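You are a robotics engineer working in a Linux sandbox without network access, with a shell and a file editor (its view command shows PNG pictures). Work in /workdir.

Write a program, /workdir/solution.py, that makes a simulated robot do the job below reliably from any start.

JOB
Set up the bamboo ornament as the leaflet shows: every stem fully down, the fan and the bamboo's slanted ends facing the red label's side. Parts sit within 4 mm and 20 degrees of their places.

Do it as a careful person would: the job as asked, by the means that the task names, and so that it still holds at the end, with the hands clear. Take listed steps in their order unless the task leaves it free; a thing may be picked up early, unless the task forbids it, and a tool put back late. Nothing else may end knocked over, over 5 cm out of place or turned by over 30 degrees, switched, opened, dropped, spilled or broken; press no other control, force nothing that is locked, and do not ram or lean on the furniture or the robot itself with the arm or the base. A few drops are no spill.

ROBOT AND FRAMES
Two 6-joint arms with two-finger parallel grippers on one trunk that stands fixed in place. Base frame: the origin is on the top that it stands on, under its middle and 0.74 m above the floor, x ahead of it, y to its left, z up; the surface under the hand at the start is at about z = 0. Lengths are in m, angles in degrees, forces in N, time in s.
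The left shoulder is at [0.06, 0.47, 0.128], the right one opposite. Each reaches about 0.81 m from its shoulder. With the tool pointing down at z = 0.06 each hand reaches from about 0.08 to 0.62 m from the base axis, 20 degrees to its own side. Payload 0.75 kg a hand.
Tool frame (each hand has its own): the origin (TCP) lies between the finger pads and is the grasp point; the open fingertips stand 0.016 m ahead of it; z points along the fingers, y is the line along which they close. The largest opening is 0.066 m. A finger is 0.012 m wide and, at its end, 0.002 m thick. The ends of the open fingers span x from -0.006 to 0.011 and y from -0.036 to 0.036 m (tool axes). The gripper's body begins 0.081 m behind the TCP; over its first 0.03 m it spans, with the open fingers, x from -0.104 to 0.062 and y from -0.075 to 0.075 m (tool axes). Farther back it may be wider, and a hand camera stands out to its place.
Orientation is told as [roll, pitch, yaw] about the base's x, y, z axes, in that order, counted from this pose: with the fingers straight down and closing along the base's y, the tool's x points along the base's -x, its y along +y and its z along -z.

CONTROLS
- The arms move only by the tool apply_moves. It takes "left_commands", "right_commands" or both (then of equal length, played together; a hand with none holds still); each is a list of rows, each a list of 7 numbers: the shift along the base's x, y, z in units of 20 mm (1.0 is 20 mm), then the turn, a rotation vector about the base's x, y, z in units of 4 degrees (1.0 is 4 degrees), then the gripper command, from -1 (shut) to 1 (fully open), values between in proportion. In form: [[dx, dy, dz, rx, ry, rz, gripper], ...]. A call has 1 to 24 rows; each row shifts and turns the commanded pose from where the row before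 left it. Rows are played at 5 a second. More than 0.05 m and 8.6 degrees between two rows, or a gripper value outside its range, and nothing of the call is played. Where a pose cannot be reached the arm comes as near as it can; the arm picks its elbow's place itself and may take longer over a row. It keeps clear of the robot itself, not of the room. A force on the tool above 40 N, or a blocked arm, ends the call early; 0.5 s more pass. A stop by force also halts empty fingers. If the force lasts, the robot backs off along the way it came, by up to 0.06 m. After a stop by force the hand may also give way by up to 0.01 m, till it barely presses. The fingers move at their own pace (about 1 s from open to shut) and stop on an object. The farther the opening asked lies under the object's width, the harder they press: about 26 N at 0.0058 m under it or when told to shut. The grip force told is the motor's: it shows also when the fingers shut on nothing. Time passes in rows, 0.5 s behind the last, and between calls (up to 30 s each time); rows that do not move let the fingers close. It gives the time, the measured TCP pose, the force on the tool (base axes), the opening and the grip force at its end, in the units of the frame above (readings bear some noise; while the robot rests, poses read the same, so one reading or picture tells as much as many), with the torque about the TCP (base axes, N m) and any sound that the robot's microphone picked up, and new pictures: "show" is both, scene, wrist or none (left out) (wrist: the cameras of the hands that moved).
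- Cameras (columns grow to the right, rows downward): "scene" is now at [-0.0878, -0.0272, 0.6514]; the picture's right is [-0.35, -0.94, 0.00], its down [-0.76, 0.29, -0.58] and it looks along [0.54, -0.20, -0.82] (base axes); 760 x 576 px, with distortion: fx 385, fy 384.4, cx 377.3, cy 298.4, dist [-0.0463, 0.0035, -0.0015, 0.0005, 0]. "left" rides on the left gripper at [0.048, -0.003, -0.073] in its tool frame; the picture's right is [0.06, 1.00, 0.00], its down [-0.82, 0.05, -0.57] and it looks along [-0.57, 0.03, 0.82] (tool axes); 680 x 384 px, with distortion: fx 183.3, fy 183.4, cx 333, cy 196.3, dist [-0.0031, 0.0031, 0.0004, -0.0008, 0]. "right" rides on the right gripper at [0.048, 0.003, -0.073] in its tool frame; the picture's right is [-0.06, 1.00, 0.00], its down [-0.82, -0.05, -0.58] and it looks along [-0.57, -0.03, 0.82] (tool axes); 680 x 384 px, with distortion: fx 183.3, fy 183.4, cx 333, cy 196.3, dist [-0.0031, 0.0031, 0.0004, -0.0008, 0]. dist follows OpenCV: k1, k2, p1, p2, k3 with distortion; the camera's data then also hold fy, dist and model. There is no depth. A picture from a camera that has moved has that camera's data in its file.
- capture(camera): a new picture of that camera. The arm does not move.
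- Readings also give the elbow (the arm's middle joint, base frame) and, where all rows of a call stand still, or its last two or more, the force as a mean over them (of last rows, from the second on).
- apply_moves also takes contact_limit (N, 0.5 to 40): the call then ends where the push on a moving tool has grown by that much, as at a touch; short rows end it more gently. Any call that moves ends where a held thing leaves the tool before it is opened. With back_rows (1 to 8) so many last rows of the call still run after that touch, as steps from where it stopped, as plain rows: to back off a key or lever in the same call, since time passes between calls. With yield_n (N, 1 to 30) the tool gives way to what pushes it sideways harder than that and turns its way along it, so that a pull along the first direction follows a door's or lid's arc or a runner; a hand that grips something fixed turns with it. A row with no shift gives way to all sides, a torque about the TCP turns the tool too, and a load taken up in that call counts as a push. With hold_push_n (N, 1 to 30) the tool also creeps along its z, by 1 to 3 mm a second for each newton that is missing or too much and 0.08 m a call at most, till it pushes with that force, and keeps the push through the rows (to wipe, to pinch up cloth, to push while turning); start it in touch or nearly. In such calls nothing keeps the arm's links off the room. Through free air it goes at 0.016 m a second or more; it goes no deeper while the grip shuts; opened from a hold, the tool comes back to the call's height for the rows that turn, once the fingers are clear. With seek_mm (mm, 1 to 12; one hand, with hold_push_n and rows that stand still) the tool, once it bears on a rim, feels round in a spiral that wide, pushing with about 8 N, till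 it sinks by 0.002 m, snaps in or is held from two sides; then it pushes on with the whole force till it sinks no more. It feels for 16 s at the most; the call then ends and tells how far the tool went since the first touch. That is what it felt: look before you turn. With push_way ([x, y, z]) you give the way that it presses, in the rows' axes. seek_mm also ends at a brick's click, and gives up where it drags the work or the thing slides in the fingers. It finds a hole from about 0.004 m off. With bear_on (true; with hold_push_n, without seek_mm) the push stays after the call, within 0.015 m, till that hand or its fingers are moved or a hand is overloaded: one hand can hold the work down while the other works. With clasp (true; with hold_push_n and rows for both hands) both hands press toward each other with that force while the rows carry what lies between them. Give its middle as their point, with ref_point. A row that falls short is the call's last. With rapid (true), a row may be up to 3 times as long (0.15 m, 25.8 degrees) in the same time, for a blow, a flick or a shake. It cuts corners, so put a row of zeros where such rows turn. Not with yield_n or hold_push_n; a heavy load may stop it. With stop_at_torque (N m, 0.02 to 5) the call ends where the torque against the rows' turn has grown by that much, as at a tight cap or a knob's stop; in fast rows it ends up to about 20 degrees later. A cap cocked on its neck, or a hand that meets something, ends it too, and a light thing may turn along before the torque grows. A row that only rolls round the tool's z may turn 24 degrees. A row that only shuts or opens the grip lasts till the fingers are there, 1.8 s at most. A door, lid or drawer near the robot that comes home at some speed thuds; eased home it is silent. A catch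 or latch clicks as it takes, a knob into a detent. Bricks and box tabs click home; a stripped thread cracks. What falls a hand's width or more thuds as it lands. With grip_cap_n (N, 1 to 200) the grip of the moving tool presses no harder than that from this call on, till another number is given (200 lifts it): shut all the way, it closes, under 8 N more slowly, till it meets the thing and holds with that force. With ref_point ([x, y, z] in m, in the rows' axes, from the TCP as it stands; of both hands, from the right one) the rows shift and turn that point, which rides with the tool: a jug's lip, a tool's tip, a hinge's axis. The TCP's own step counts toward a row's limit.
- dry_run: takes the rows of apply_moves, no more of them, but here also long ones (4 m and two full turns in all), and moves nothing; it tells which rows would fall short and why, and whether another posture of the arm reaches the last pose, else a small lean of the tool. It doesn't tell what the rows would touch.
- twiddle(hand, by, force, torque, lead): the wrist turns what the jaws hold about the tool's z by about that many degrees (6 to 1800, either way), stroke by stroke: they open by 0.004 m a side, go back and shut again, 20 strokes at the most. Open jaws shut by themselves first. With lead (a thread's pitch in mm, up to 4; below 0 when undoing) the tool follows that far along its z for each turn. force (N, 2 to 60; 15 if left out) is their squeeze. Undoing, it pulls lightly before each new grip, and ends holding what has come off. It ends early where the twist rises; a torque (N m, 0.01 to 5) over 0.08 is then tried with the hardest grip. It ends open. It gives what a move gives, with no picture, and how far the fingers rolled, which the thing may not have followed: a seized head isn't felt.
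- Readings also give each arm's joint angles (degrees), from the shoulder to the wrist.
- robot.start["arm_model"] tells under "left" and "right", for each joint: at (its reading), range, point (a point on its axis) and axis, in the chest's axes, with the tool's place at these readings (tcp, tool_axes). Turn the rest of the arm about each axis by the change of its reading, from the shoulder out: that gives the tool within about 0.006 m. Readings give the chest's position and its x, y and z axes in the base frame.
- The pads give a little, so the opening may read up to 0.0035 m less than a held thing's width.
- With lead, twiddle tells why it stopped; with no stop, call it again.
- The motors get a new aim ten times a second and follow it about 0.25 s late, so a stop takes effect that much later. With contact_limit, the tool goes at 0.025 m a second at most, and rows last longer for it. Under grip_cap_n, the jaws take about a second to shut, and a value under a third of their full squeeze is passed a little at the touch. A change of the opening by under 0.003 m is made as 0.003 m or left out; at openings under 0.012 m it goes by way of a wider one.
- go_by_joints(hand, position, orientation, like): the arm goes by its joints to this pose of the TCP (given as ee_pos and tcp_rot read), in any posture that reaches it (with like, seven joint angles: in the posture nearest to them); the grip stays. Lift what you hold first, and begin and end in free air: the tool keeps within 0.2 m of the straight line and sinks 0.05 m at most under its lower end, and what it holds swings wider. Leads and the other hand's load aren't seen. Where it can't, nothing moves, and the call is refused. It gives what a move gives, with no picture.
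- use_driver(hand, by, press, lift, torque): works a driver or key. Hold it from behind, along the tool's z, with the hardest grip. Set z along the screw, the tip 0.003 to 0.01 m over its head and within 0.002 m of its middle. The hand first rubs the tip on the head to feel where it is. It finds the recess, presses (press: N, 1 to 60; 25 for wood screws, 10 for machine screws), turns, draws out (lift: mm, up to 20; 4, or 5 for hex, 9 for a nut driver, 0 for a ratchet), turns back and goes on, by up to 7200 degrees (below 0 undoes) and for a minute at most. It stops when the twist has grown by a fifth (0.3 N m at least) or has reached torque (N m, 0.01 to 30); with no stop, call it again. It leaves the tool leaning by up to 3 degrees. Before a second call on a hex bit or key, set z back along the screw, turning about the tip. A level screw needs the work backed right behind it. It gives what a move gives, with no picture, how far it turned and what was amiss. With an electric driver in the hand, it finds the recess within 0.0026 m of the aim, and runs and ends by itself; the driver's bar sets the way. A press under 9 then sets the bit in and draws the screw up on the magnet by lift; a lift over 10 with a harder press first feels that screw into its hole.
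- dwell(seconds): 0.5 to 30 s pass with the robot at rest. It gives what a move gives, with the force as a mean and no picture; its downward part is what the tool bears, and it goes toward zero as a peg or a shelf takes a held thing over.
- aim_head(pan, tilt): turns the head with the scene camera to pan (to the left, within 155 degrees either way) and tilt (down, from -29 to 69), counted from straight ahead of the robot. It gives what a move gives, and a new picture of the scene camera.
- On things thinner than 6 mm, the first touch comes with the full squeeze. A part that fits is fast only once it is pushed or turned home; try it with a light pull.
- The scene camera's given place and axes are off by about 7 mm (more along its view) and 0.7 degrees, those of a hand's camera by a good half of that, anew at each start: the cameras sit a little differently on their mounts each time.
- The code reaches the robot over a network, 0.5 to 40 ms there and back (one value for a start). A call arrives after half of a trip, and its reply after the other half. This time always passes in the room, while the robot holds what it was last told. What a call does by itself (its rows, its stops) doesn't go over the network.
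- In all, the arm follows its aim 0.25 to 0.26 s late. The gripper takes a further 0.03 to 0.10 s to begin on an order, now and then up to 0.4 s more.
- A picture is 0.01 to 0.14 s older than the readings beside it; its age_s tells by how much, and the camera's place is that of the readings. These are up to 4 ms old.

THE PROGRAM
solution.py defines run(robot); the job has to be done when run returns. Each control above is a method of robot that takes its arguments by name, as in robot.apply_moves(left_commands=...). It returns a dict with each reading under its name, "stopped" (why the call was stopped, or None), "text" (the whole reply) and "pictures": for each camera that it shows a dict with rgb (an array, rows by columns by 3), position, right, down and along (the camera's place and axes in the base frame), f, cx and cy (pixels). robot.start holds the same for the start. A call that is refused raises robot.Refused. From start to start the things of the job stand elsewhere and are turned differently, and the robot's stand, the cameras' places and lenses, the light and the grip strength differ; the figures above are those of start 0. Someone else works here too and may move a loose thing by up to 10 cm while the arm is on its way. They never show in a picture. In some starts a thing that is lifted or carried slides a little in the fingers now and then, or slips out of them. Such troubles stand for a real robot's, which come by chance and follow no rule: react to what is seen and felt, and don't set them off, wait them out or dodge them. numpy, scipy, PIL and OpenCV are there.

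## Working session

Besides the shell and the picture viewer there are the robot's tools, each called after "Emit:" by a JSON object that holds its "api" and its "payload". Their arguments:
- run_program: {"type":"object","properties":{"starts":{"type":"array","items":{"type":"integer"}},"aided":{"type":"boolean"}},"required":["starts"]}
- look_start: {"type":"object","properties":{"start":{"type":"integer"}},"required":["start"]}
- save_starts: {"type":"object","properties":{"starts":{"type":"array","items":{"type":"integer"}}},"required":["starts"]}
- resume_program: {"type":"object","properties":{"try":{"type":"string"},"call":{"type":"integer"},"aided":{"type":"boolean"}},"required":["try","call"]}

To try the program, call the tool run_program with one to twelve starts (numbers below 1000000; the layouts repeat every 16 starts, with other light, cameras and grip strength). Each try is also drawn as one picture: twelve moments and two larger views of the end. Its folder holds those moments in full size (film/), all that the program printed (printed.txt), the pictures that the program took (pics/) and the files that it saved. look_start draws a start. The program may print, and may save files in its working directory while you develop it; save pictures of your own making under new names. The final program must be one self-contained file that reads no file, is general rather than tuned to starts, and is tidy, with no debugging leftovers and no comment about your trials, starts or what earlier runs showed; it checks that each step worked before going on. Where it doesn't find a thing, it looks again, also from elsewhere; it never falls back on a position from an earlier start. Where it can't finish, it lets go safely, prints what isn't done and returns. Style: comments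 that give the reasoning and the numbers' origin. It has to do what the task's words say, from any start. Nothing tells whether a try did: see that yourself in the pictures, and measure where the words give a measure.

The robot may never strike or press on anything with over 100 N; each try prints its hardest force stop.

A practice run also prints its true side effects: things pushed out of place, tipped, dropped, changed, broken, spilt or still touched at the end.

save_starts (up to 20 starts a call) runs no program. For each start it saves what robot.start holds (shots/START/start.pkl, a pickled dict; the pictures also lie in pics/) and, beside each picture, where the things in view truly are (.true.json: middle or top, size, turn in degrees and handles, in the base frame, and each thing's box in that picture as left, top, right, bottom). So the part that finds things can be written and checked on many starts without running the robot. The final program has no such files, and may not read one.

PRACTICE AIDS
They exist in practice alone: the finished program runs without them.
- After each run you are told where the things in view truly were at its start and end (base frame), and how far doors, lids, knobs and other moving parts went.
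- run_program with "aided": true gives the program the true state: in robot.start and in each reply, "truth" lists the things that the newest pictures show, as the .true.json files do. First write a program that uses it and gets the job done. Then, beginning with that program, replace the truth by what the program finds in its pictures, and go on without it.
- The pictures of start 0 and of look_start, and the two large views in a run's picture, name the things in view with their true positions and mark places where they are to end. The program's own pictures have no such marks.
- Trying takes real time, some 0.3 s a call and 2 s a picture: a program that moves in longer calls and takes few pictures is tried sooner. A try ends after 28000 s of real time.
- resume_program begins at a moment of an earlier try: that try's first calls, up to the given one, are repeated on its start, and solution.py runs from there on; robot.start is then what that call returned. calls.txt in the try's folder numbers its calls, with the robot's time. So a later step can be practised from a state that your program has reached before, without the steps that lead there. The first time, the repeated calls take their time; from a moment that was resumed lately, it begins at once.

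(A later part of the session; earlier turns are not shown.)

Emit:
{"api": "run_program", "payload": {"starts": [160,161,162,163,165,166,168,170,171,174,175,155], "aided": true}}

```text
start 160: the program ran to its end; ended at 713 s after 320 calls; force stops 0; side effects: none; picture: runs/023_start160/film.png
truly, at the start (base frame, m): ornament base middle [0.3, -0.157, 0.034], turned -109.0 degrees; short bamboo middle [0.315, 0.073, 0.069], turned -118.0 degrees; middle bamboo middle [0.335, 0.021, 0.084], turned 2.0 degrees; tall bamboo middle [0.295, 0.124, 0.099], turned -33.0 degrees; pine sprig middle [0.382, -0.34, 0.015], turned 10.0 degrees; pine sprig middle [0.135, -0.268, 0.015], turned -168.0 degrees; plum blossom sprig middle [0.233, -0.391, 0.069], turned -92.0 degrees; berry sprig middle [0.235, -0.319, 0.065], turned -92.0 degrees; purple kale rosette middle [0.19, 0.094, 0.038], turned -163.0 degrees; gold fan middle [0.26, 0.008, 0.051], turned -28.0 degrees; wiring chart middle [0.601, 0.54, 0.163], turned -90.0 degrees; blue plug middle [0.328, 0.392, 0.007], turned -90.0 degrees; sprig stand middle [0.272, -0.356, 0.014], turned -92.0 degrees; yellow plug middle [0.33, 0.336, 0.007], turned -90.0 degrees; yellow plug middle [0.33, 0.216, 0.007], turned -90.0 degrees; yellow lead middle [0.22, 0.276, 0.003]
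truly, at the end (base frame, m): ornament base middle [0.3, -0.157, 0.034], turned -109.0 degrees; short bamboo middle [0.299, -0.175, 0.098], turned -104.0 degrees; middle bamboo middle [0.31, -0.142, 0.113], turned -109.0 degrees; tall bamboo middle [0.338, -0.17, 0.128], turned -114.0 degrees; pine sprig middle [0.325, -0.22, 0.099], turned -166.0 degrees; pine sprig middle [0.358, -0.123, 0.099], turned -128.0 degrees; plum blossom sprig middle [0.311, -0.102, 0.098], turned 93.0 degrees; berry sprig middle [0.275, -0.207, 0.094], turned 17.0 degrees; purple kale rosette middle [0.266, -0.116, 0.073], turned -51.0 degrees; gold fan middle [0.247, -0.169, 0.08], turned 72.0 degrees; sprig stand middle [0.271, -0.357, 0.014], turned -91.0 degrees; blue plug middle [0.328, 0.392, 0.007], turned -90.0 degrees; yellow plug middle [0.33, 0.336, 0.007], turned -90.0 degrees; yellow lead middle [0.22, 0.276, 0.003]; wiring chart middle [0.601, 0.54, 0.163], turned -90.0 degrees; yellow plug middle [0.33, 0.216, 0.007], turned -90.0 degrees
The ornament is set up.

start 161: the program ran to its end; ended at 706 s after 335 calls; force stops 0; side effects: none; picture: runs/023_start161/film.png
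truly, at the start (base frame, m): ornament base middle [0.341, -0.166, 0.034], turned 179.0 degrees; short bamboo middle [0.383, 0.04, 0.069], turned -143.0 degrees; middle bamboo middle [0.38, -0.015, 0.084], turned -23.0 degrees; tall bamboo middle [0.387, 0.095, 0.099], turned -58.0 degrees; pine sprig middle [0.393, -0.301, 0.015], turned 32.0 degrees; pine sprig middle [0.161, -0.298, 0.015], turned -106.0 degrees; plum blossom sprig middle [0.26, -0.476, 0.077], turned -120.0 degrees; berry sprig middle [0.261, -0.398, 0.065], turned -120.0 degrees; purple kale rosette middle [0.201, -0.208, 0.038], turned -61.0 degrees; gold fan middle [0.306, 0.004, 0.051], turned -53.0 degrees; sprig stand middle [0.293, -0.434, 0.014], turned -97.0 degrees; blue plug middle [0.378, 0.342, 0.007], turned -90.0 degrees; wiring chart middle [0.651, 0.49, 0.163], turned -90.0 degrees; yellow plug middle [0.38, 0.286, 0.007], turned -90.0 degrees; yellow lead middle [0.27, 0.226, 0.003]; yellow plug middle [0.38, 0.166, 0.007], turned -90.0 degrees
truly, at the end (base frame, m): ornament base middle [0.341, -0.166, 0.034], turned 179.0 degrees; short bamboo middle [0.324, -0.171, 0.098], turned -177.0 degrees; middle bamboo middle [0.358, -0.172, 0.113], turned 177.0 degrees; tall bamboo middle [0.341, -0.206, 0.128], turned -178.0 degrees; pine sprig middle [0.29, -0.21, 0.099], turned 73.0 degrees; pine sprig middle [0.392, -0.21, 0.099], turned -148.0 degrees; plum blossom sprig middle [0.396, -0.159, 0.098], turned 165.0 degrees; berry sprig middle [0.287, -0.158, 0.094], turned -68.0 degrees; purple kale rosette middle [0.369, -0.12, 0.073], turned -76.0 degrees; gold fan middle [0.313, -0.119, 0.08], turned -2.0 degrees; sprig stand middle [0.293, -0.434, 0.014], turned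 -97.0 degrees; blue plug middle [0.378, 0.342, 0.007], turned -90.0 degrees; yellow plug middle [0.38, 0.286, 0.007], turned -90.0 degrees; yellow lead middle [0.27, 0.226, 0.003]; wiring chart middle [0.651, 0.49, 0.163], turned -90.0 degrees
The ornament is set up.

start 162: the program ran to its end; ended at 759 s after 334 calls; force stops 0; side effects: none; picture: runs/023_start162/film.png
truly, at the start (base frame, m): ornament base middle [0.301, -0.203, 0.034], turned -92.0 degrees; short bamboo middle [0.259, 0.022, 0.069], turned -135.0 degrees; middle bamboo middle [0.263, -0.033, 0.084], turned -15.0 degrees; tall bamboo middle [0.254, 0.077, 0.099], turned -50.0 degrees; pine sprig middle [0.143, -0.229, 0.015], turned 129.0 degrees; pine sprig middle [0.413, -0.413, 0.015], turned -57.0 degrees; plum blossom sprig middle [0.219, -0.424, 0.069], turned -79.0 degrees; berry sprig middle [0.204, -0.354, 0.065], turned -78.0 degrees; purple kale rosette middle [0.361, -0.02, 0.038], turned 54.0 degrees; gold fan middle [0.187, -0.024, 0.051], turned -45.0 degrees; wiring chart middle [0.601, 0.49, 0.163], turned -90.0 degrees; sprig stand middle [0.248, -0.381, 0.014], turned -78.0 degrees; blue plug middle [0.328, 0.342, 0.007], turned -90.0 degrees; yellow plug middle [0.33, 0.286, 0.007], turned -90.0 degrees; bamboo stand middle [0.224, 0.019, 0.014], turned -85.0 degrees; yellow lead middle [0.219, 0.226, 0.003]
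truly, at the end (base frame, m): ornament base middle [0.301, -0.203, 0.034], turned -92.0 degrees; short bamboo middle [0.305, -0.22, 0.098], turned -90.0 degrees; middle bamboo middle [0.307, -0.186, 0.113], turned -96.0 degrees; tall bamboo middle [0.341, -0.204, 0.128], turned -97.0 degrees; pine sprig middle [0.343, -0.256, 0.099], turned -154.0 degrees; pine sprig middle [0.347, -0.153, 0.099], turned 26.0 degrees; plum blossom sprig middle [0.295, -0.148, 0.098], turned -167.0 degrees; berry sprig middle [0.291, -0.258, 0.094], turned 43.0 degrees; purple kale rosette middle [0.257, -0.173, 0.073], turned 21.0 degrees; gold fan middle [0.254, -0.229, 0.08], turned -91.0 degrees; sprig stand middle [0.249, -0.382, 0.014], turned -78.0 degrees; blue plug middle [0.328, 0.342, 0.007], turned -90.0 degrees; yellow plug middle [0.33, 0.286, 0.007], turned -90.0 degrees; wiring chart middle [0.601, 0.49, 0.163], turned -90.0 degrees; yellow lead middle [0.219, 0.226, 0.003]
The ornament is set up.

start 163: the program ran to its end; ended at 1271 s after 518 calls; force stops 0; side effects: none; picture: runs/023_start163/film.png
truly, at the start (base frame, m): ornament base middle [0.212, -0.186, 0.034], turned -24.0 degrees; short bamboo middle [0.367, 0.023, 0.069], turned -134.0 degrees; middle bamboo middle [0.372, -0.032, 0.084], turned -14.0 degrees; tall bamboo middle [0.361, 0.077, 0.099], turned -49.0 degrees; pine sprig middle [0.389, -0.221, 0.015], turned -151.0 degrees; pine sprig middle [0.23, -0.524, 0.015], turned 70.0 degrees; plum blossom sprig middle [0.344, -0.422, 0.069], turned -91.0 degrees; berry sprig middle [0.346, -0.35, 0.065], turned -91.0 degrees; purple kale rosette middle [0.201, -0.037, 0.038], turned 66.0 degrees; gold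 fan middle [0.296, -0.025, 0.051], turned -44.0 degrees; blue plug middle [0.378, 0.342, 0.007], turned -90.0 degrees; wiring chart middle [0.651, 0.49, 0.163], turned -90.0 degrees; yellow plug middle [0.38, 0.286, 0.007], turned -90.0 degrees; yellow lead middle [0.27, 0.226, 0.003]; yellow plug middle [0.38, 0.166, 0.007], turned -90.0 degrees; sprig stand middle [0.383, -0.387, 0.014], turned -91.0 degrees
truly, at the end (base frame, m): ornament base middle [0.212, -0.186, 0.034], turned -24.0 degrees; short bamboo middle [0.23, -0.189, 0.098], turned -18.0 degrees; middle bamboo middle [0.199, -0.175, 0.113], turned -32.0 degrees; tall bamboo middle [0.228, -0.15, 0.128], turned -24.0 degrees; pine sprig middle [0.183, -0.125, 0.099], turned 100.0 degrees; pine sprig middle [0.276, -0.166, 0.099], turned -126.0 degrees; plum blossom sprig middle [0.158, -0.171, 0.098], turned 7.0 degrees; berry sprig middle [0.259, -0.215, 0.094], turned 103.0 degrees; purple kale rosette middle [0.168, -0.218, 0.073], turned 17.0 degrees; gold fan middle [0.219, -0.24, 0.08], turned 157.0 degrees; sprig stand middle [0.381, -0.388, 0.014], turned -91.0 degrees; blue plug middle [0.378, 0.342, 0.007], turned -90.0 degrees; yellow plug middle [0.38, 0.286, 0.007], turned -90.0 degrees; yellow lead middle [0.27, 0.226, 0.003]; wiring chart middle [0.651, 0.49, 0.163], turned -90.0 degrees
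Trying again: the tall bamboo is not seen in the fingers
Trying again: the left arm was stopped: stopped in row 1 (left hand): the held thing left the tool; the commanded pose is now the measured one
Trying again: the tall bamboo is not where it was
Trying again: the gold fan did not go into its hole
The ornament is set up.

start 165: the program ran to its end; ended at 716 s after 309 calls; force stops 0; side effects: none; picture: runs/023_start165/film.png
truly, at the start (base frame, m): ornament base middle [0.287, -0.14, 0.034], turned -83.0 degrees; short bamboo middle [0.257, 0.074, 0.069], turned -118.0 degrees; middle bamboo middle [0.277, 0.023, 0.084], turned 2.0 degrees; tall bamboo middle [0.237, 0.125, 0.099], turned -33.0 degrees; pine sprig middle [0.162, -0.258, 0.015], turned 23.0 degrees; pine sprig middle [0.12, -0.142, 0.015], turned 104.0 degrees; plum blossom sprig middle [0.28, -0.434, 0.069], turned -89.0 degrees; berry sprig middle [0.279, -0.362, 0.065], turned -89.0 degrees; purple kale rosette middle [0.369, 0.122, 0.038], turned -60.0 degrees; gold fan middle [0.202, 0.009, 0.051], turned -28.0 degrees; sprig stand middle [0.317, -0.398, 0.014], turned -89.0 degrees; wiring chart middle [0.601, 0.54, 0.163], turned -90.0 degrees; blue plug middle [0.328, 0.392, 0.007], turned -90.0 degrees; yellow plug middle [0.33, 0.336, 0.007], turned -90.0 degrees; ornament leaflet middle [0.522, -0.24, 0.133], turned -85.0 degrees; yellow plug middle [0.33, 0.216, 0.007], turned -90.0 degrees
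truly, at the end (base frame, m): ornament base middle [0.287, -0.14, 0.034], turned -83.0 degrees; short bamboo middle [0.293, -0.156, 0.098], turned -73.0 degrees; middle bamboo middle [0.29, -0.122, 0.113], turned -83.0 degrees; tall bamboo middle [0.326, -0.135, 0.128], turned -84.0 degrees; pine sprig middle [0.337, -0.185, 0.099], turned -166.0 degrees; pine sprig middle [0.323, -0.083, 0.099], turned -158.0 degrees; plum blossom sprig middle [0.272, -0.086, 0.098], turned 96.0 degrees; berry sprig middle [0.286, -0.195, 0.094], turned 41.0 degrees; purple kale rosette middle [0.238, -0.117, 0.073], turned -115.0 degrees; gold fan middle [0.244, -0.173, 0.08], turned 97.0 degrees; sprig stand middle [0.318, -0.398, 0.014], turned -90.0 degrees; blue plug middle [0.328, 0.392, 0.007], turned -90.0 degrees; yellow plug middle [0.33, 0.336, 0.007], turned -90.0 degrees; wiring chart middle [0.601, 0.54, 0.163], turned -90.0 degrees; yellow lead middle [0.22, 0.276, 0.003]; ornament leaflet middle [0.522, -0.24, 0.133], turned -85.0 degrees
The ornament is set up.

start 166: the program ran to its end; ended at 830 s after 376 calls; force stops 0; side effects: none; picture: runs/023_start166/film.png
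truly, at the start (base frame, m): ornament base middle [0.349, -0.185, 0.034], turned 88.0 degrees; short bamboo middle [0.354, 0.07, 0.069], turned -134.0 degrees; middle bamboo middle [0.36, 0.015, 0.084], turned -14.0 degrees; tall bamboo middle [0.349, 0.124, 0.099], turned -49.0 degrees; pine sprig middle [0.254, -0.073, 0.015], turned 89.0 degrees; pine sprig middle [0.369, -0.472, 0.015], turned 31.0 degrees; plum blossom sprig middle [0.28, -0.384, 0.069], turned -90.0 degrees; berry sprig middle [0.281, -0.312, 0.065], turned -90.0 degrees; purple kale rosette middle [0.549, 0.103, 0.038], turned 5.0 degrees; gold fan middle [0.284, 0.023, 0.051], turned -44.0 degrees; sprig stand middle [0.318, -0.348, 0.014], turned -90.0 degrees; bamboo stand middle [0.32, 0.066, 0.014], turned -84.0 degrees; ornament leaflet middle [0.601, -0.191, 0.133], turned -90.0 degrees; yellow plug middle [0.38, 0.216, 0.007], turned -90.0 degrees; yellow lead middle [0.27, 0.276, 0.003]; yellow plug middle [0.38, 0.336, 0.007], turned -90.0 degrees
truly, at the end (base frame, m): ornament base middle [0.349, -0.185, 0.034], turned 88.0 degrees; short bamboo middle [0.345, -0.169, 0.098], turned 88.0 degrees; middle bamboo middle [0.344, -0.202, 0.113], turned 76.0 degrees; tall bamboo middle [0.309, -0.184, 0.128], turned 83.0 degrees; pine sprig middle [0.307, -0.132, 0.099], turned 76.0 degrees; pine sprig middle [0.303, -0.234, 0.099], turned -173.0 degrees; plum blossom sprig middle [0.355, -0.241, 0.098], turned 115.0 degrees; berry sprig middle [0.36, -0.131, 0.094], turned 60.0 degrees; purple kale rosette middle [0.394, -0.215, 0.073], turned -48.0 degrees; gold fan middle [0.396, -0.159, 0.08], turned -92.0 degrees; sprig stand middle [0.318, -0.349, 0.014], turned -91.0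 degrees; blue plug middle [0.378, 0.392, 0.007], turned -90.0 degrees; yellow plug middle [0.38, 0.336, 0.007], turned -90.0 degrees; yellow lead middle [0.27, 0.276, 0.003]
The ornament is set up.

start 168: the program ran to its end; ended at 843 s after 391 calls; force stops 0; side effects: none; picture: runs/023_start168/film.png
truly, at the start (base frame, m): ornament base middle [0.222, -0.164, 0.034], turned 127.0 degrees; short bamboo middle [0.408, 0.077, 0.069], turned -138.0 degrees; middle bamboo middle [0.41, 0.022, 0.084], turned -18.0 degrees; tall bamboo middle [0.406, 0.132, 0.099], turned -53.0 degrees; pine sprig middle [0.225, -0.366, 0.015], turned -163.0 degrees; pine sprig middle [0.387, -0.113, 0.015], turned -178.0 degrees; plum blossom sprig middle [0.309, -0.418, 0.069], turned -86.0 degrees; berry sprig middle [0.304, -0.346, 0.065], turned -86.0 degrees; purple kale rosette middle [0.137, 0.12, 0.038], turned -104.0 degrees; gold fan middle [0.335, 0.034, 0.051], turned -48.0 degrees; blue plug middle [0.378, 0.392, 0.007], turned -90.0 degrees; yellow plug middle [0.38, 0.336, 0.007], turned -90.0 degrees; wiring chart middle [0.651, 0.54, 0.163], turned -90.0 degrees; yellow lead middle [0.27, 0.276, 0.003]; yellow plug middle [0.38, 0.216, 0.007], turned -90.0 degrees; sprig stand middle [0.344, -0.379, 0.014], turned -86.0 degrees
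truly, at the end (base frame, m): ornament base middle [0.222, -0.164, 0.034], turned 127.0 degrees; short bamboo middle [0.208, -0.154, 0.098], turned 133.0 degrees; middle bamboo middle [0.228, -0.181, 0.113], turned 123.0 degrees; tall bamboo middle [0.189, -0.188, 0.128], turned 127.0 degrees; pine sprig middle [0.158, -0.148, 0.099], turned 105.0 degrees; pine sprig middle [0.218, -0.231, 0.099], turned 174.0 degrees; plum blossom sprig middle [0.261, -0.203, 0.098], turned -178.0 degrees; berry sprig middle [0.195, -0.116, 0.094], turned -89.0 degrees; purple kale rosette middle [0.275, -0.158, 0.073], turned 99.0 degrees; gold fan middle [0.241, -0.114, 0.08], turned -53.0 degrees; sprig stand middle [0.343, -0.38, 0.014], turned -86.0 degrees; blue plug middle [0.378, 0.392, 0.007], turned -90.0 degrees; yellow plug middle [0.38, 0.336, 0.007], turned -90.0 degrees; yellow lead middle [0.27, 0.276, 0.003]; yellow plug middle [0.38, 0.216, 0.007], turned -90.0 degrees
Trying again: the kale rosette is not where it was
The ornament is set up.

start 170: the program ran to its end; ended at 704 s after 318 calls; force stops 0; side effects: none; picture: runs/023_start170/film.png
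truly, at the start (base frame, m): ornament base middle [0.222, -0.18, 0.034], turned -87.0 degrees; short bamboo middle [0.407, 0.003, 0.069], turned -145.0 degrees; middle bamboo middle [0.402, -0.052, 0.084], turned -25.0 degrees; tall bamboo middle [0.412, 0.058, 0.099], turned -60.0 degrees; pine sprig middle [0.195, -0.32, 0.015], turned -80.0 degrees; pine sprig middle [0.382, -0.221, 0.015], turned 64.0 degrees; plum blossom sprig middle [0.304, -0.439, 0.069], turned -95.0 degrees; berry sprig middle [0.31, -0.367, 0.065], turned -95.0 degrees; purple kale rosette middle [0.085, -0.025, 0.038], turned -76.0 degrees; gold fan middle [0.329, -0.03, 0.051], turned -55.0 degrees; sprig stand middle [0.344, -0.406, 0.014], turned -95.0 degrees; blue plug middle [0.378, 0.342, 0.007], turned -90.0 degrees; wiring chart middle [0.651, 0.49, 0.163], turned -90.0 degrees; yellow plug middle [0.38, 0.286, 0.007], turned -90.0 degrees; ornament leaflet middle [0.583, -0.244, 0.133], turned -89.0 degrees; yellow lead middle [0.27, 0.226, 0.003]
truly, at the end (base frame, m): ornament base middle [0.222, -0.18, 0.034], turned -87.0 degrees; short bamboo middle [0.228, -0.197, 0.098], turned -82.0 degrees; middle bamboo middle [0.227, -0.163, 0.113], turned -93.0 degrees; tall bamboo middle [0.262, -0.178, 0.128], turned -93.0 degrees; pine sprig middle [0.269, -0.229, 0.099], turned -139.0 degrees; pine sprig middle [0.263, -0.127, 0.099], turned -112.0 degrees; plum blossom sprig middle [0.211, -0.126, 0.098], turned -30.0 degrees; berry sprig middle [0.218, -0.235, 0.094], turned 37.0 degrees; purple kale rosette middle [0.175, -0.155, 0.073], turned -164.0 degrees; gold fan middle [0.178, -0.211, 0.08], turned 94.0 degrees; sprig stand middle [0.343, -0.406, 0.014],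 turned -95.0 degrees; blue plug middle [0.378, 0.342, 0.007], turned -90.0 degrees; yellow plug middle [0.38, 0.286, 0.007], turned -90.0 degrees; yellow lead middle [0.27, 0.226, 0.003]; wiring chart middle [0.651, 0.49, 0.163], turned -90.0 degrees
The ornament is set up.

start 171: the program ran to its end; ended at 912 s after 381 calls; force stops 0; side effects: none; picture: runs/023_start171/film.png
truly, at the start (base frame, m): ornament base middle [0.147, -0.141, 0.034], turned 179.0 degrees; short bamboo middle [0.332, 0.099, 0.069], turned -124.0 degrees; middle bamboo middle [0.347, 0.046, 0.084], turned -4.0 degrees; tall bamboo middle [0.317, 0.152, 0.099], turned -39.0 degrees; pine sprig middle [0.291, -0.188, 0.015], turned -161.0 degrees; pine sprig middle [0.155, -0.285, 0.015], turned -45.0 degrees; plum blossom sprig middle [0.248, -0.39, 0.069], turned -94.0 degrees; berry sprig middle [0.254, -0.318, 0.065], turned -94.0 degrees; purple kale rosette middle [0.231, 0.168, 0.03], turned -144.0 degrees; gold fan middle [0.271, 0.04, 0.051], turned -34.0 degrees; bamboo stand middle [0.299, 0.09, 0.014], turned -74.0 degrees; sprig stand middle [0.289, -0.357, 0.014], turned -94.0 degrees; yellow plug middle [0.33, 0.216, 0.007], turned -90.0 degrees; ornament leaflet middle [0.537, -0.144, 0.133], turned -96.0 degrees; yellow lead middle [0.22, 0.276, 0.003]; yellow plug middle [0.33, 0.336, 0.007], turned -90.0 degrees
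truly, at the end (base frame, m): ornament base middle [0.147, -0.141, 0.034], turned 179.0 degrees; short bamboo middle [0.13, -0.145, 0.098], turned -179.0 degrees; middle bamboo middle [0.164, -0.146, 0.113], turned -178.0 degrees; tall bamboo middle [0.147, -0.181, 0.128], turned 179.0 degrees; pine sprig middle [0.197, -0.186, 0.099], turned -172.0 degrees; pine sprig middle [0.095, -0.183, 0.099], turned 93.0 degrees; plum blossom sprig middle [0.202, -0.134, 0.098], turned -165.0 degrees; berry sprig middle [0.092, -0.131, 0.094], turned -69.0 degrees; purple kale rosette middle [0.176, -0.095, 0.073], turned 162.0 degrees; gold fan middle [0.12, -0.094, 0.08], turned -1.0 degrees; sprig stand middle [0.289, -0.357, 0.014], turned -94.0 degrees; blue plug middle [0.328, 0.392, 0.007], turned -90.0 degrees; yellow plug middle [0.33, 0.336, 0.007], turned -90.0 degrees; yellow lead middle [0.22, 0.276, 0.003]; wiring chart middle [0.601, 0.54, 0.163], turned -90.0 degrees; yellow plug middle [0.33, 0.216, 0.007], turned -90.0 degrees
Trying again: the pine sprig is not where it was
The ornament is set up.

start 174: the program ran to its end; ended at 704 s after 317 calls; force stops 0; side effects: none; picture: runs/023_start174/film.png
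truly, at the start (base frame, m): ornament base middle [0.232, -0.158, 0.034], turned 14.0 degrees; short bamboo middle [0.336, 0.067, 0.069], turned -152.0 degrees; middle bamboo middle [0.325, 0.014, 0.084], turned -32.0 degrees; tall bamboo middle [0.347, 0.121, 0.099], turned -67.0 degrees; pine sprig middle [0.393, -0.463, 0.015], turned -52.0 degrees; pine sprig middle [0.444, -0.407, 0.015], turned -143.0 degrees; plum blossom sprig middle [0.237, -0.379, 0.069], turned -90.0 degrees; berry sprig middle [0.236, -0.307, 0.065], turned -90.0 degrees; purple kale rosette middle [0.155, 0.051, 0.038], turned 52.0 degrees; gold fan middle [0.255, 0.043, 0.051], turned -62.0 degrees; sprig stand middle [0.275, -0.343, 0.014], turned -90.0 degrees; blue plug middle [0.328, 0.392, 0.007], turned -90.0 degrees; yellow plug middle [0.33, 0.336, 0.007], turned -90.0 degrees; wiring chart middle [0.601, 0.54, 0.163], turned -90.0 degrees; yellow lead middle [0.219, 0.276, 0.003]; yellow plug middle [0.33, 0.216, 0.007], turned -90.0 degrees
truly, at the end (base frame, m): ornament base middle [0.232, -0.158, 0.034], turned 14.0 degrees; short bamboo middle [0.247, -0.149, 0.098], turned 18.0 degrees; middle bamboo middle [0.214, -0.157, 0.113], turned 9.0 degrees; tall bamboo middle [0.222, -0.119, 0.128], turned 17.0 degrees; pine sprig middle [0.171, -0.128, 0.099], turned 143.0 degrees; pine sprig middle [0.271, -0.103, 0.099], turned -91.0 degrees; plum blossom sprig middle [0.181, -0.179, 0.098], turned 54.0 degrees; berry sprig middle [0.287, -0.152, 0.094], turned 130.0 degrees; purple kale rosette middle [0.216, -0.21, 0.073], turned 120.0 degrees; gold fan middle [0.271, -0.196, 0.08], turned -165.0 degrees; sprig stand middle [0.273, -0.344, 0.014], turned -89.0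 degrees; blue plug middle [0.328, 0.392, 0.007], turned -90.0 degrees; yellow plug middle [0.33, 0.336, 0.007], turned -90.0 degrees; yellow lead middle [0.219, 0.276, 0.003]; wiring chart middle [0.601, 0.54, 0.163], turned -90.0 degrees; yellow plug middle [0.33, 0.216, 0.007], turned -90.0 degrees
The ornament is set up.

start 175: the program ran to its end; ended at 819 s after 347 calls; force stops 0; side effects: none; picture: runs/023_start175/film.png
truly, at the start (base frame, m): ornament base middle [0.302, -0.169, 0.034], turned -88.0 degrees; short bamboo middle [0.187, 0.038, 0.069], turned -142.0 degrees; middle bamboo middle [0.185, -0.017, 0.084], turned -22.0 degrees; tall bamboo middle [0.189, 0.093, 0.099], turned -57.0 degrees; pine sprig middle [0.171, -0.158, 0.015], turned -7.0 degrees; pine sprig middle [0.156, -0.335, 0.015], turned -162.0 degrees; plum blossom sprig middle [0.266, -0.433, 0.069], turned -87.0 degrees; berry sprig middle [0.263, -0.361, 0.065], turned -87.0 degrees; purple kale rosette middle [0.086, -0.142, 0.038], turned 156.0 degrees; gold fan middle [0.111, 0.001, 0.051], turned -52.0 degrees; wiring chart middle [0.601, 0.54, 0.163], turned -90.0 degrees; sprig stand middle [0.302, -0.395, 0.014], turned -87.0 degrees; blue plug middle [0.328, 0.392, 0.007], turned -90.0 degrees; yellow plug middle [0.33, 0.336, 0.007], turned -90.0 degrees; ornament leaflet middle [0.537, -0.235, 0.133], turned -87.0 degrees; yellow plug middle [0.33, 0.216, 0.007], turned -90.0 degrees
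truly, at the end (base frame, m): ornament base middle [0.302, -0.169, 0.034], turned -88.0 degrees; short bamboo middle [0.307, -0.186, 0.098], turned -81.0 degrees; middle bamboo middle [0.306, -0.152, 0.113], turned -92.0 degrees; tall bamboo middle [0.341, -0.168, 0.128], turned -92.0 degrees; pine sprig middle [0.347, -0.218, 0.099], turned -150.0 degrees; pine sprig middle [0.343, -0.116, 0.099], turned 48.0 degrees; plum blossom sprig middle [0.291, -0.114, 0.098], turned 92.0 degrees; berry sprig middle [0.295, -0.224, 0.094], turned 25.0 degrees; purple kale rosette middle [0.254, -0.143, 0.073], turned 147.0 degrees; gold fan middle [0.256, -0.198, 0.08], turned 93.0 degrees; sprig stand middle [0.301, -0.396, 0.014], turned -87.0 degrees; blue plug middle [0.328, 0.392, 0.007], turned -90.0 degrees; yellow plug middle [0.33, 0.336, 0.007], turned -90.0 degrees; yellow lead middle [0.219, 0.276, 0.003]; wiring chart middle [0.601, 0.54, 0.163], turned -90.0 degrees; yellow plug middle [0.33, 0.216, 0.007], turned -90.0 degrees
Trying again: the kale rosette is not where it was
The ornament is set up.

start 155: the program ran to its end; ended at 782 s after 365 calls; force stops 0; side effects: none; picture: runs/023_start155/film.png
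truly, at the start (base frame, m): ornament base middle [0.147, -0.141, 0.034], turned 179.0 degrees; short bamboo middle [0.332, 0.099, 0.069], turned -124.0 degrees; middle bamboo middle [0.347, 0.046, 0.084], turned -4.0 degrees; tall bamboo middle [0.317, 0.152, 0.099], turned -39.0 degrees; pine sprig middle [0.291, -0.188, 0.015], turned -161.0 degrees; pine sprig middle [0.155, -0.285, 0.015], turned -45.0 degrees; plum blossom sprig middle [0.248, -0.39, 0.069], turned -94.0 degrees; berry sprig middle [0.254, -0.318, 0.065], turned -94.0 degrees; purple kale rosette middle [0.231, 0.168, 0.03], turned -144.0 degrees; gold fan middle [0.271, 0.04, 0.051], turned -34.0 degrees; wiring chart middle [0.601, 0.54, 0.163], turned -90.0 degrees; sprig stand middle [0.289, -0.357, 0.014], turned -94.0 degrees; blue plug middle [0.328, 0.392, 0.007], turned -90.0 degrees; yellow plug middle [0.33, 0.336, 0.007], turned -90.0 degrees; ornament leaflet middle [0.537, -0.144, 0.133], turned -96.0 degrees; yellow plug middle [0.33, 0.216, 0.007], turned -90.0 degrees
truly, at the end (base frame, m): ornament base middle [0.147, -0.141, 0.034], turned 179.0 degrees; short bamboo middle [0.131, -0.145, 0.098], turned -173.0 degrees; middle bamboo middle [0.164, -0.146, 0.113], turned 173.0 degrees; tall bamboo middle [0.147, -0.18, 0.128], turned 180.0 degrees; pine sprig middle [0.197, -0.185, 0.099], turned -122.0 degrees; pine sprig middle [0.095, -0.183, 0.099], turned 96.0 degrees; plum blossom sprig middle [0.202, -0.134, 0.098], turned -148.0 degrees; berry sprig middle [0.092, -0.132, 0.094], turned -68.0 degrees; purple kale rosette middle [0.176, -0.095, 0.073], turned 166.0 degrees; gold fan middle [0.12, -0.094, 0.08], turned 179.0 degrees; sprig stand middle [0.29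, -0.357, 0.014], turned -94.0 degrees; blue plug middle [0.328, 0.392, 0.007], turned -90.0 degrees; yellow plug middle [0.33, 0.336, 0.007], turned -90.0 degrees; yellow lead middle [0.22, 0.276, 0.003]; wiring chart middle [0.601, 0.54, 0.163], turned -90.0 degrees; yellow plug middle [0.33, 0.216, 0.007], turned -90.0 degrees
The ornament is set up.
```

```bash
cd /workdir; python summ.py 023 | grep -v "base True" | cut -c1-210 | head -90
```

```text
## 023_start155 ['END 782.4 365 pictures 128 cpu 119.319508448 r 7755.771094322205 []']
  35 0 short [160 c37 cpu48 r6647] insert ('left', 'turned 290')
  125 2 tall  lower (-0.5 0.8 6.0|2.3) (-0.2 1.0 -0.3|3.2) (-0.4 1.7 -0.7|-3.7) (0.8 0.2 1.1|0.2) (1.4 -0.2 1.6|-2.9)
## 023_start160 ['END 712.8 320 pictures 115 cpu 118.337856402 r 7636.76962018013 []']
## 023_start161 ['END 705.6 335 pictures 117 cpu 120.318193476 r 7588.023364067078 []']
  230 7 gold  lower (2.1 0.5 9.6|2.4) (0.6 -1.9 2.7|1.3) (0.6 -0.2 0.8|9.8) (0.8 1.4 0.7|13.0) (0.1 1.2 2.8|-3.3)
## 023_start162 ['END 758.5 334 pictures 122 cpu 134.694537362 r 7706.650959730148 []']
  99 2 tall  lower (-1.3 -2.3 6.0|1.3) (-0.2 -0.5 0.6|-0.4) (1.1 1.4 0.8|2.1) (1.6 2.1 -0.5|6.7) (0.7 0.3 0.3|-5.0)
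## 023_start163 ['END 1270.8 518 pictures 174 cpu 326.443279078 r 8792.000147342682 []']
  124 2 tall  [409 c115 cpu206 r7234] recover ('TROUBLE', Unseen('the tall bamboo is not seen in the fingers'), [0.066, 0.0265])
  125 2 tall  [413 c116 cpu206 r7239] put_down
  126 2 tall  [430 c122 cpu208 r7268] search
  138 2 tall  [480 c134 cpu214 r7338] take_stock 5
  157 2 tall  STOPPED stopped in row 1 (left hand): the held thing left the tool; the commanded pose is now the measured one 505.6 call 144 0.0 [-1.4 0.9 0.3]
  158 2 tall  [506 c144 cpu218 r7375] recover ('TROUBLE', Trouble('the left arm was stopped: stopped in row 1 (left hand): the held thing left the tool; the commanded pose is now the measured one'), [0.06
  159 2 tall  [510 c147 cpu218 r7379] search
  171 2 tall  [558 c159 cpu225 r7443] take_stock 5
  193 2 tall  [589 c168 cpu233 r7488] insert ('left', 'turned 210')
  212 2 tall  [662 c201 cpu244 r7623] recover ('TROUBLE', Trouble('the tall bamboo is not where it was'), [0.048, 0.056])
  213 2 tall  [662 c201 cpu244 r7623] search
  225 2 tall  [722 c214 cpu261 r7726] take_stock 5
  429 7 gold  lower (0.9 0.4 8.4|12.4) (1.5 1.7 8.4|17.8) (1.4 1.4 8.5|14.0) (-0.5 -1.9 8.7|-2.4)
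  436 7 gold  lower (0.2 0.9 8.4|13.6) (0.9 2.1 8.1|20.7) (1.2 2.5 8.3|19.7) (-0.0 -0.5 8.5|-0.5)
  443 7 gold  lower (0.5 -0.0 8.5|11.4) (1.3 1.6 8.4|18.1) (1.5 1.8 8.2|13.9) (1.4 1.8 8.2|20.1) (-0.8 -1.5 8.6|-1.1)
  450 7 gold  lower (-1.4 1.1 8.5|12.8) (-0.9 1.5 8.4|18.1) (-0.4 0.9 8.5|14.0) (1.9 -3.4 8.5|-2.9)
  457 7 gold  lower (1.8 -0.4 8.3|10.2) (2.3 0.5 8.1|14.0) (3.5 2.7 7.9|22.7) (4.0 2.9 8.2|18.1) (2.0 -1.0 8.5|-2.4)
  464 7 gold  lower (0.5 -0.7 6.5|13.5) (1.4 1.8 6.3|19.7) (2.7 4.6 6.0|23.9) (1.6 2.4 6.3|4.6)
  475 7 gold  lower (-1.6 0.8 8.4|2.3) (-0.9 0.6 5.5|2.7) (-0.7 1.7 4.1|14.4) (-0.3 1.6 4.2|13.6) (-0.4 1.8 4.1|16.4) (-1.2 0.1 4.0|-0.1)
  482 7 gold  [1140 c454 cpu314 r8554] recover ('TROUBLE', Trouble('the gold fan did not go into its hole'), [0.0027, 0.066])
## 023_start165 ['END 715.8 309 pictures 112 cpu 132.435626601 r 7711.864248037338 []']
## 023_start166 ['END 829.5 376 pictures 129 cpu 138.748330453 r 7846.731764554977 []']
  35 0 short [172 c37 cpu44 r6643] insert ('right', 'turned 240')
  274 7 gold  lower (-0.5 0.8 9.5|4.3) (-0.9 -0.0 2.8|4.2) (-0.3 -0.2 1.4|7.9) (0.0 -1.2 1.4|-2.8)
  296 8 kale  [726 c334 cpu121 r7640] hand_over
## 023_start168 ['END 843.2 391 pictures 139 cpu 129.023874916 r 7904.916490077972 []']
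  91 2 tall  [240 c90 cpu61 r6854] insert ('right', 'turned 170')
  155 3 pine  lower (0.4 -1.3 7.3|4.4) (0.1 -0.4 3.1|3.3) (-0.2 -0.3 -0.7|4.2) (-0.1 0.1 -2.6|6.8) (0.9 2.3 -2.7|10.0) (1.2 0.9 -1.0|-5.3)
  162 3 pine  lower (-0.5 1.0 7.1|2.2) (-0.7 0.6 3.4|3.7) (-0.0 -0.0 -0.1|3.5) (0.6 1.0 -1.5|6.0) (0.9 2.5 -1.7|11.2) (0.2 0.1 -1.2|-5.8)
  169 3 pine  lower (0.7 0.4 4.7|1.2) (0.2 0.0 1.0|2.9) (-0.1 0.8 -0.6|6.7) (-0.1 2.6 -0.7|11.8) (-1.2 0.3 -0.4|-4.7)
  299 8 kale  HEARD thud, thud 688.8 call 337
  301 8 kale  [689 c337 cpu110 r7653] recover ('TROUBLE', Trouble('the kale rosette is not where it was'), [0.0655, 0.066])
  302 8 kale  [689 c337 cpu110 r7653] search
  314 8 kale  [738 c348 cpu117 r7730] take_stock 5
## 023_start170 ['END 704.0 318 pictures 117 cpu 110.225859052 r 7640.871145248413 []']
## 023_start171 ['END 911.5 381 pictures 138 cpu 152.582780727 r 7940.914913654327 []']
  37 0 short [256 c52 cpu72 r6766] insert ('left', 'turned 290')
  127 3 pine  [476 c171 cpu101 r7171] recover ('TROUBLE', Trouble('the pine sprig is not where it was'), [0.0479, 0.0562])
  128 3 pine  [476 c171 cpu101 r7171] search
  140 3 pine  [522 c184 cpu107 r7237] take_stock 5
  199 4 pine  base False [0. 0. 0.]
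## 023_start174 ['END 704.4 317 pictures 115 cpu 129.253272731 r 7581.233803033829 []']
  234 7 gold  lower (0.1 0.6 4.4|4.1) (-0.2 -0.1 1.7|8.9) (0.4 1.3 1.5|14.5) (0.7 1.1 1.7|-1.3)
## 023_start175 ['END 819.2 347 pictures 126 cpu 133.268969471 r 7832.209439277649 []']
  153 4 pine  base False [0. 0. 0.]
  170 4 pine  lower (-0.4 -0.2 8.0|3.2) (0.4 0.3 4.4|3.5) (1.4 0.3 1.5|3.3) (1.7 1.8 1.1|6.1) (1.7 2.0 1.1|7.8) (0.5 0.5 1.3|-3.8)
  263 8 kale  HEARD thud 657.4 call 295
  265 8 kale  [657 c295 cpu109 r7566] recover ('TROUBLE', Trouble('the kale rosette is not where it was'), [0.0248, 0.066])
  266 8 kale  [657 c295 cpu109 r7566] search
  279 8 kale  [709 c306 cpu120 r7637] take_stock 5
  302 8 kale  base False [0. 0. 0.]
```

```bash
cd /workdir && sed -n '100,160p;185,213p' runs/023_start163/log.txt | grep -v "^       [a-z]* [a-z]* .*\[.*\] \[.*\] -\?[0-9]* $" | cut -c1-190
```

```text
      fit#103 tall  [38, 39, 40] 0.50/228  [ 0.6  2.2 -7.8 -1.1  0.6  3.1] TRUE [-1.9  0.3  7.5] tilt 0/1 yaw -24.0/-21
      fit#104 tall  [38, 39, 40] 0.47/235  [ 1.   0.7 -2.4  0.1  0.9 -1.2] TRUE [-0.6  0.1  2. ] tilt 0/1 yaw -24.0/-26
      fit#105 tall  [38, 39, 40, 41] 0.41/270  [ 0.7 -1.6 -1.2  0.7  0.6 -1.3] TRUE [ 1.3 -1.1  1.6] tilt 0/1 yaw -24.0/-26
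      fit#106 tall  [38, 39, 40, 41] 0.42/260  [ 1.  -2.8 -0.9  1.9  0.7 14.4] TRUE [ 2.3 -1.2  1.3] tilt 0/2 yaw -24.0/-10
      fit#107 tall  [38, 39, 40, 41] 0.42/265  [ 1.1 -3.  -0.9  1.8  1.  -5.7] TRUE [ 2.5 -1.3  1.2] tilt 0/2 yaw -24.0/-30
      fit#108 tall  [38, 39, 40, 41] 0.43/261  [ 1.3 -3.  -0.9  1.9  1.   9.6] TRUE [ 2.6 -1.2  1.3] tilt 0/3 yaw -24.0/-15
      fit#109 tall  [38, 39, 40, 41] 0.43/259  [ 1.1 -2.8 -1.   1.9  1.   5. ] TRUE [ 2.3 -1.2  1.3] tilt 0/3 yaw -24.0/-19
     sight -> foot [-1.7 11.2 27.9] axis [-1.3  0.1]
       settle [  3.4  -7.9 -10.4   0.1   0.5   2. ] 2 [ 1.8  1.8  2.8  0.   0.3 -0.1]
      fit#110 tall  [42, 43] 0.46/156  [-0.7  2.   1.1 -1.1 -0.6  1.9] TRUE [-0.2 -0.2 -0.1] tilt 2/1 yaw -22.0/-22
      fit#111 tall  [42, 43] 0.51/152  [-0.9  2.3  1.1 -1.2 -0.6  6.8] TRUE [-0.4 -0.2 -0.1] tilt 2/1 yaw -22.0/-17
      fit#112 tall  [42, 43] 0.50/156  [-0.8  2.3  1.1 -1.2 -0.6  1.8] TRUE [-0.4 -0.1 -0.1] tilt 2/1 yaw -22.0/-22
      fit#113 tall  [42, 43] 0.48/156  [-0.7  2.3  1.1 -1.4 -0.5  2.1] TRUE [-0.4 -0.1 -0.1] tilt 2/1 yaw -22.0/-22
      fit#114 tall  [42, 43] 0.48/154  [-0.8  2.1  1.1 -1.2 -0.6  0.1] TRUE [-0.2 -0.2 -0.1] tilt 2/1 yaw -22.0/-24
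      fit#115 tall  [42, 43, 44] 0.45/230  [-0.6  2.9 -0.4 -0.9 -0.5  5.1] TRUE [-1.3 -0.1  1.7] tilt 2/1 yaw -22.0/-19
      fit#116 tall  [42, 43, 44] 0.44/225  [-0.3  1.2 -0.6  0.8 -0.6  5.5] TRUE [-0.  -0.3  1.9] tilt 2/1 yaw -22.0/-18
      fit#117 tall  [42, 43, 44] 0.48/239  [-0.5  3.4 -0.3 -1.  -0.3  7.3] TRUE [-1.7  0.1  1.6] tilt 2/1 yaw -22.0/-17
      fit#118 tall  [42, 43, 44] 0.49/227  [-0.5  3.2 -0.4 -0.9 -0.5  2.6] TRUE [-1.6  0.1  1.7] tilt 2/1 yaw -22.0/-21
      fit#119 tall  [42, 43, 44] 0.47/226  [-0.5  3.  -0.4 -0.9 -0.4  5.6] TRUE [-1.4  0.   1.7] tilt 2/1 yaw -22.0/-18
      fit#120 tall  [42, 43, 44, 45] 0.39/272  [-1.   0.9 -4.1  1.1 -0.3 -2.3] TRUE [ 0.3 -1.   4.9] tilt 1/1 yaw -22.0/-26
      fit#121 tall  [42, 43, 44, 45] 0.45/273  [-1.1  4.4 -3.9 -0.9 -0.4 -6.3] TRUE [-2.5 -0.1  4.6] tilt 1/1 yaw -22.0/-30
      fit#122 tall  [42, 43, 44, 45] 0.45/275  [-1.1  4.4 -3.9 -1.  -0.2  0.1] TRUE [-2.5 -0.1  4.6] tilt 1/1 yaw -22.0/-24
      fit#123 tall  [42, 43, 44, 45] 0.47/272  [-1.1  4.4 -3.9 -0.8 -0.3 -3.9] TRUE [-2.6 -0.   4.6] tilt 1/1 yaw -22.0/-28
      fit#124 tall  [42, 43, 44, 45] 0.42/267  [-1.1  4.3 -4.  -1.  -0.3  4.8] TRUE [-2.4 -0.1  4.7] tilt 1/1 yaw -22.0/-19
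[409 c115 cpu206 r7234] recover ('TROUBLE', Unseen('the tall bamboo is not seen in the fingers'), [0.066, 0.0265])
[413 c116 cpu206 r7239] put_down 
[430 c122 cpu208 r7268] search 
      fit#125 block [48, 50, 47, 46] 0.11/451  [ 2.4  0.6  0.   0.   0.  -3.8] 
      fit#126 short [46, 47, 48, 49, 50] 0.71/248  [-0.  -0.4 -0.3 -0.8 -0.3 -0.1] TRUE [ 0.5 -0.2  0.7] tilt 0/1 yaw -18.0/-16 col -0.15
      fit#127 middl [46, 47, 48, 49, 50] 0.74/171  [-0.3  0.3  0.1  0.8  0.4  0.9] TRUE [ 0.7 -1.   0.6] tilt 0/1 yaw -32.0/-33 col 0.30
      fit#128 pine  [46, 47, 48, 49, 50] 0.90/124  [ 0.7 -0.3  0.6  0.4  0.1  0. ] TRUE [ 0.5  0.2 -0.1] tilt 90/90 yaw -151.0/28 col 0.68
      fit#129 pine  [46, 47, 48, 49, 50] 0.80/100  [ 1.7 -0.4 -1.1  0.3  0.1  0. ] TRUE [2.3 1.2 2.3] tilt 90/91 yaw 70.0/69 col 0.49
      fit#130 berry [46, 47, 48, 49, 50] 1.20/74  [-0.2  0.2 -1.  -0.3 -0.3  0. ] TRUE [1.6 1.4 1.3] tilt 0/1 yaw -91.0/95 col 0.48
      fit#131 plum  [46, 47, 48, 49, 50] 0.00/0  [0. 0. 0. 0. 0. 0.] TRUE [2.1 1.4 2. ] tilt 0/0 yaw -91.0/-131 col 0.00
      fit#132 gold  [46, 47, 48, 49, 50] 1.00/156  [ 0.6 -1.7 -0.8  1.4  1.2 -3.6] TRUE [-1.1  0.7  2.6] tilt 0/2 yaw -44.0/-49 col 0.24
      fit#133 kale  [46, 47, 48, 49, 50] 1.09/180  [ 0.   0.1 -0.  -0.4  0.1  0. ] TRUE [-0.7 -0.4 -0.6] tilt 0/0 yaw 66.0/-139 col 0.48
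      fit#134 block [46, 47, 48, 49, 50] 0.51/699  [-0.4 -0.6  0.   0.   0.   0. ] 
      fit#135 block [46, 47, 48, 49, 50] 0.88/175  [0.4 1.  0.  0.  0.  0. ] 
[480 c134 cpu214 r7338] take_stock 5
    find tall bamboo 5 0.67/398 [229.3  16.5  13.1] [-0.8  0.5  0. ]
     take_stock -> 
       stands [((83, 64), array([331.9,  17.8])), ((64, 64), array([ 380. , -388.9]))] leaflet (array([ 500., -114.]), -95)
     first_grasp -> cost 5.4
[480 c134 cpu218 r7343] pick ('left', 'tall bamboo', 'h90 t70 d-7 az260', 'TRUE [-1.6 -0.6  0.9] tilt 90/90 yaw -123.0/-123')
      fit#145 tall  [51] 0.97/137  [ 0.1  0.3 -0.3 -0.1  0.1 -1.6] TRUE [-1.9 -0.4  0.6] tilt 90/90 yaw -123.0/-123 col 0.32
       settle [ 0.1 -1.1  4.1 -1.6  0.9  0. ] 1 [-0.9 -1.2  0.4 -0.   0.2  0.2]
       settle [-0.4 -0.5  0.5  0.3 -0.4 -0.1] 0 [-0.4 -0.5  0.5  0.3 -0.4 -0.1]
       shut 26.2 32.9
   STOPPED stopped in row 1 (left hand): the held thing left the tool; the commanded pose is now the measured one 505.6 call 144 0.0 [-1.4  0.9  0.3]
[506 c144 cpu218 r7375] recover ('TROUBLE', Trouble('the left arm was stopped: stopped in row 1 (left hand): the held thing left the tool; the commanded pose is now the measured one'), [0.06
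[510 c147 cpu218 r7379] search 
      fit#146 block [52, 56, 55, 54, 53] 0.40/542  [ 1.9  0.2  0.   0.   0.  -4.8] 
[558 c159 cpu232 r7452] pick ('left', 'tall bamboo', 'h90 t50 d-7 az70', 'TRUE [-2.  -0.1  0.7] tilt 90/90 yaw 53.0/52')
      fit#167 tall  [57] 1.14/241  [ 0.4 -0.1 -0.1  0.2 -0.4  0.1] TRUE [-2.3 -0.4  0.6] tilt 90/90 yaw 53.0/53 col 0.54
       settle [-1.  -1.8  4.   0.1  0.7  0.3] 0 [-1.  -1.8  4.   0.1  0.7  0.3]
       settle [ 0.1  1.  -0.5 -0.1 -0.1  0.1] 0 [ 0.1  1.  -0.5 -0.1 -0.1  0.1]
       shut 26.1 32.8
      fit#168 tall  [58] 0.96/224  [-0.4  0.1 -0.  -0.1  0.3 -0.3] TRUE [-2.5 -0.8  0.4] tilt 90/90 yaw 53.0/52
     pick -> width 26.1 force [ 0.3 -3.2 -4.2]
     seating -> cost 10.3
[589 c168 cpu233 r7488] insert ('left', 'turned 210')
      fit#169 block [60, 59] 0.71/219  [-1.   0.3  0.   0.   0.  -0.6] 
      fit#170 tall  [59, 60] 0.80/301  [ 0.4 -0.7  0.6  0.  -0.1 -0.1] TRUE [ 0.8 -0.5 -0.6] tilt 1/1 yaw -173.0/-174
     sight -> foot [-0.4 -1.2  0.4] axis [0.7 0.4]
      fit#171 tall  [61, 62] 0.85/347  [-0.6  0.5  0.3 -0.1  0.  -0.1] TRUE [-0.3 -1.1 -0.6] tilt 1/0 yaw -174.0/-174
     sight -> foot [-0.5 12.  22.1] axis [-0.3 -0.3]
       settle [ 6.9 -3.5 -8.6  0.3  0.4  0.5] 1 [ 0.3 -0.9 -0.2  0.2 -0.4 -0.2]
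      fit#172 tall  [63, 64] 0.79/340  [ 0.2  0.  -1.  -0.1  0.1 -0.1] TRUE [ 0.5 -0.1  0.2] tilt 0/0 yaw -174.0/-174
     sight -> foot [ 0.5 -1.  11.3] axis [-0.1 -0.2]
     lower (0.3 -0.6 7.3|2.6) (-0.3 -0.2 3.3|3.1) (-0.3 -0.8 0.5|2.7) (0.1 -1.2 -1.7|4.3) (-0.7 -3.3 -2.3|6.7) (-1.5 -1.4 -3.3|-2.2) (-1.4 -1.1 -8.2|3.4) (-1.5 -1.1 -13.0|4.1) (-1.5 -1.3 -20
      fit#173 tall  [65, 66] 0.83/321  [ 0.4 -0.2  0.1  0.2  1.8 -0.8] TRUE [ 0.1 -0.3  0.3] tilt 2/2 yaw -175.0/-175
     sight -> foot [ -0.6   1.3 -20.7] axis [-1.  -1.7]
      fit#174 tall  [67, 68] 0.79/348  [-0.4  0.2  0.   0.3  0.3 -3.3] TRUE [-0.  -0.8  0.5] tilt 0/0 yaw -177.0/-178 col 0.52
      fit#175 tall  [67, 69, 68] 0.83/637  [ 0.6 -0.4  0.3  0.1 -0.1 -3.2] TRUE [-0.5 -0.6  0.2] tilt 0/0 yaw -177.0/-178 col 0.41
      fit#176 tall  [67, 69, 68, 70] 0.79/728  [ 0.6 -0.4  0.3  0.1 -0.1 -3.1] TRUE [ 0.1 -0.5  0.2] tilt 0/0 yaw -177.0/-178 col 0.42
     verify -> tall   z 0.3 yaw -154
     first_grasp -> cost 3.5
[657 c199 cpu243 r7615] pick ('right', 'tall bamboo', 'h146 t20 d0 az220', 'TRUE [ 0.1 -0.5  0.2] tilt 0/0 yaw -177.0/-178')
      fit#177 tall  [71] 0.35/67  [ 0.4 -0.3 -0.4 -0.2 -0.2 -1.6] TRUE [ 0.6 -0.7  0.6] tilt 0/0 yaw -177.0/-180 col -0.13
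[662 c201 cpu244 r7623] recover ('TROUBLE', Trouble('the tall bamboo is not where it was'), [0.048, 0.056])
[662 c201 cpu244 r7623] search 
```

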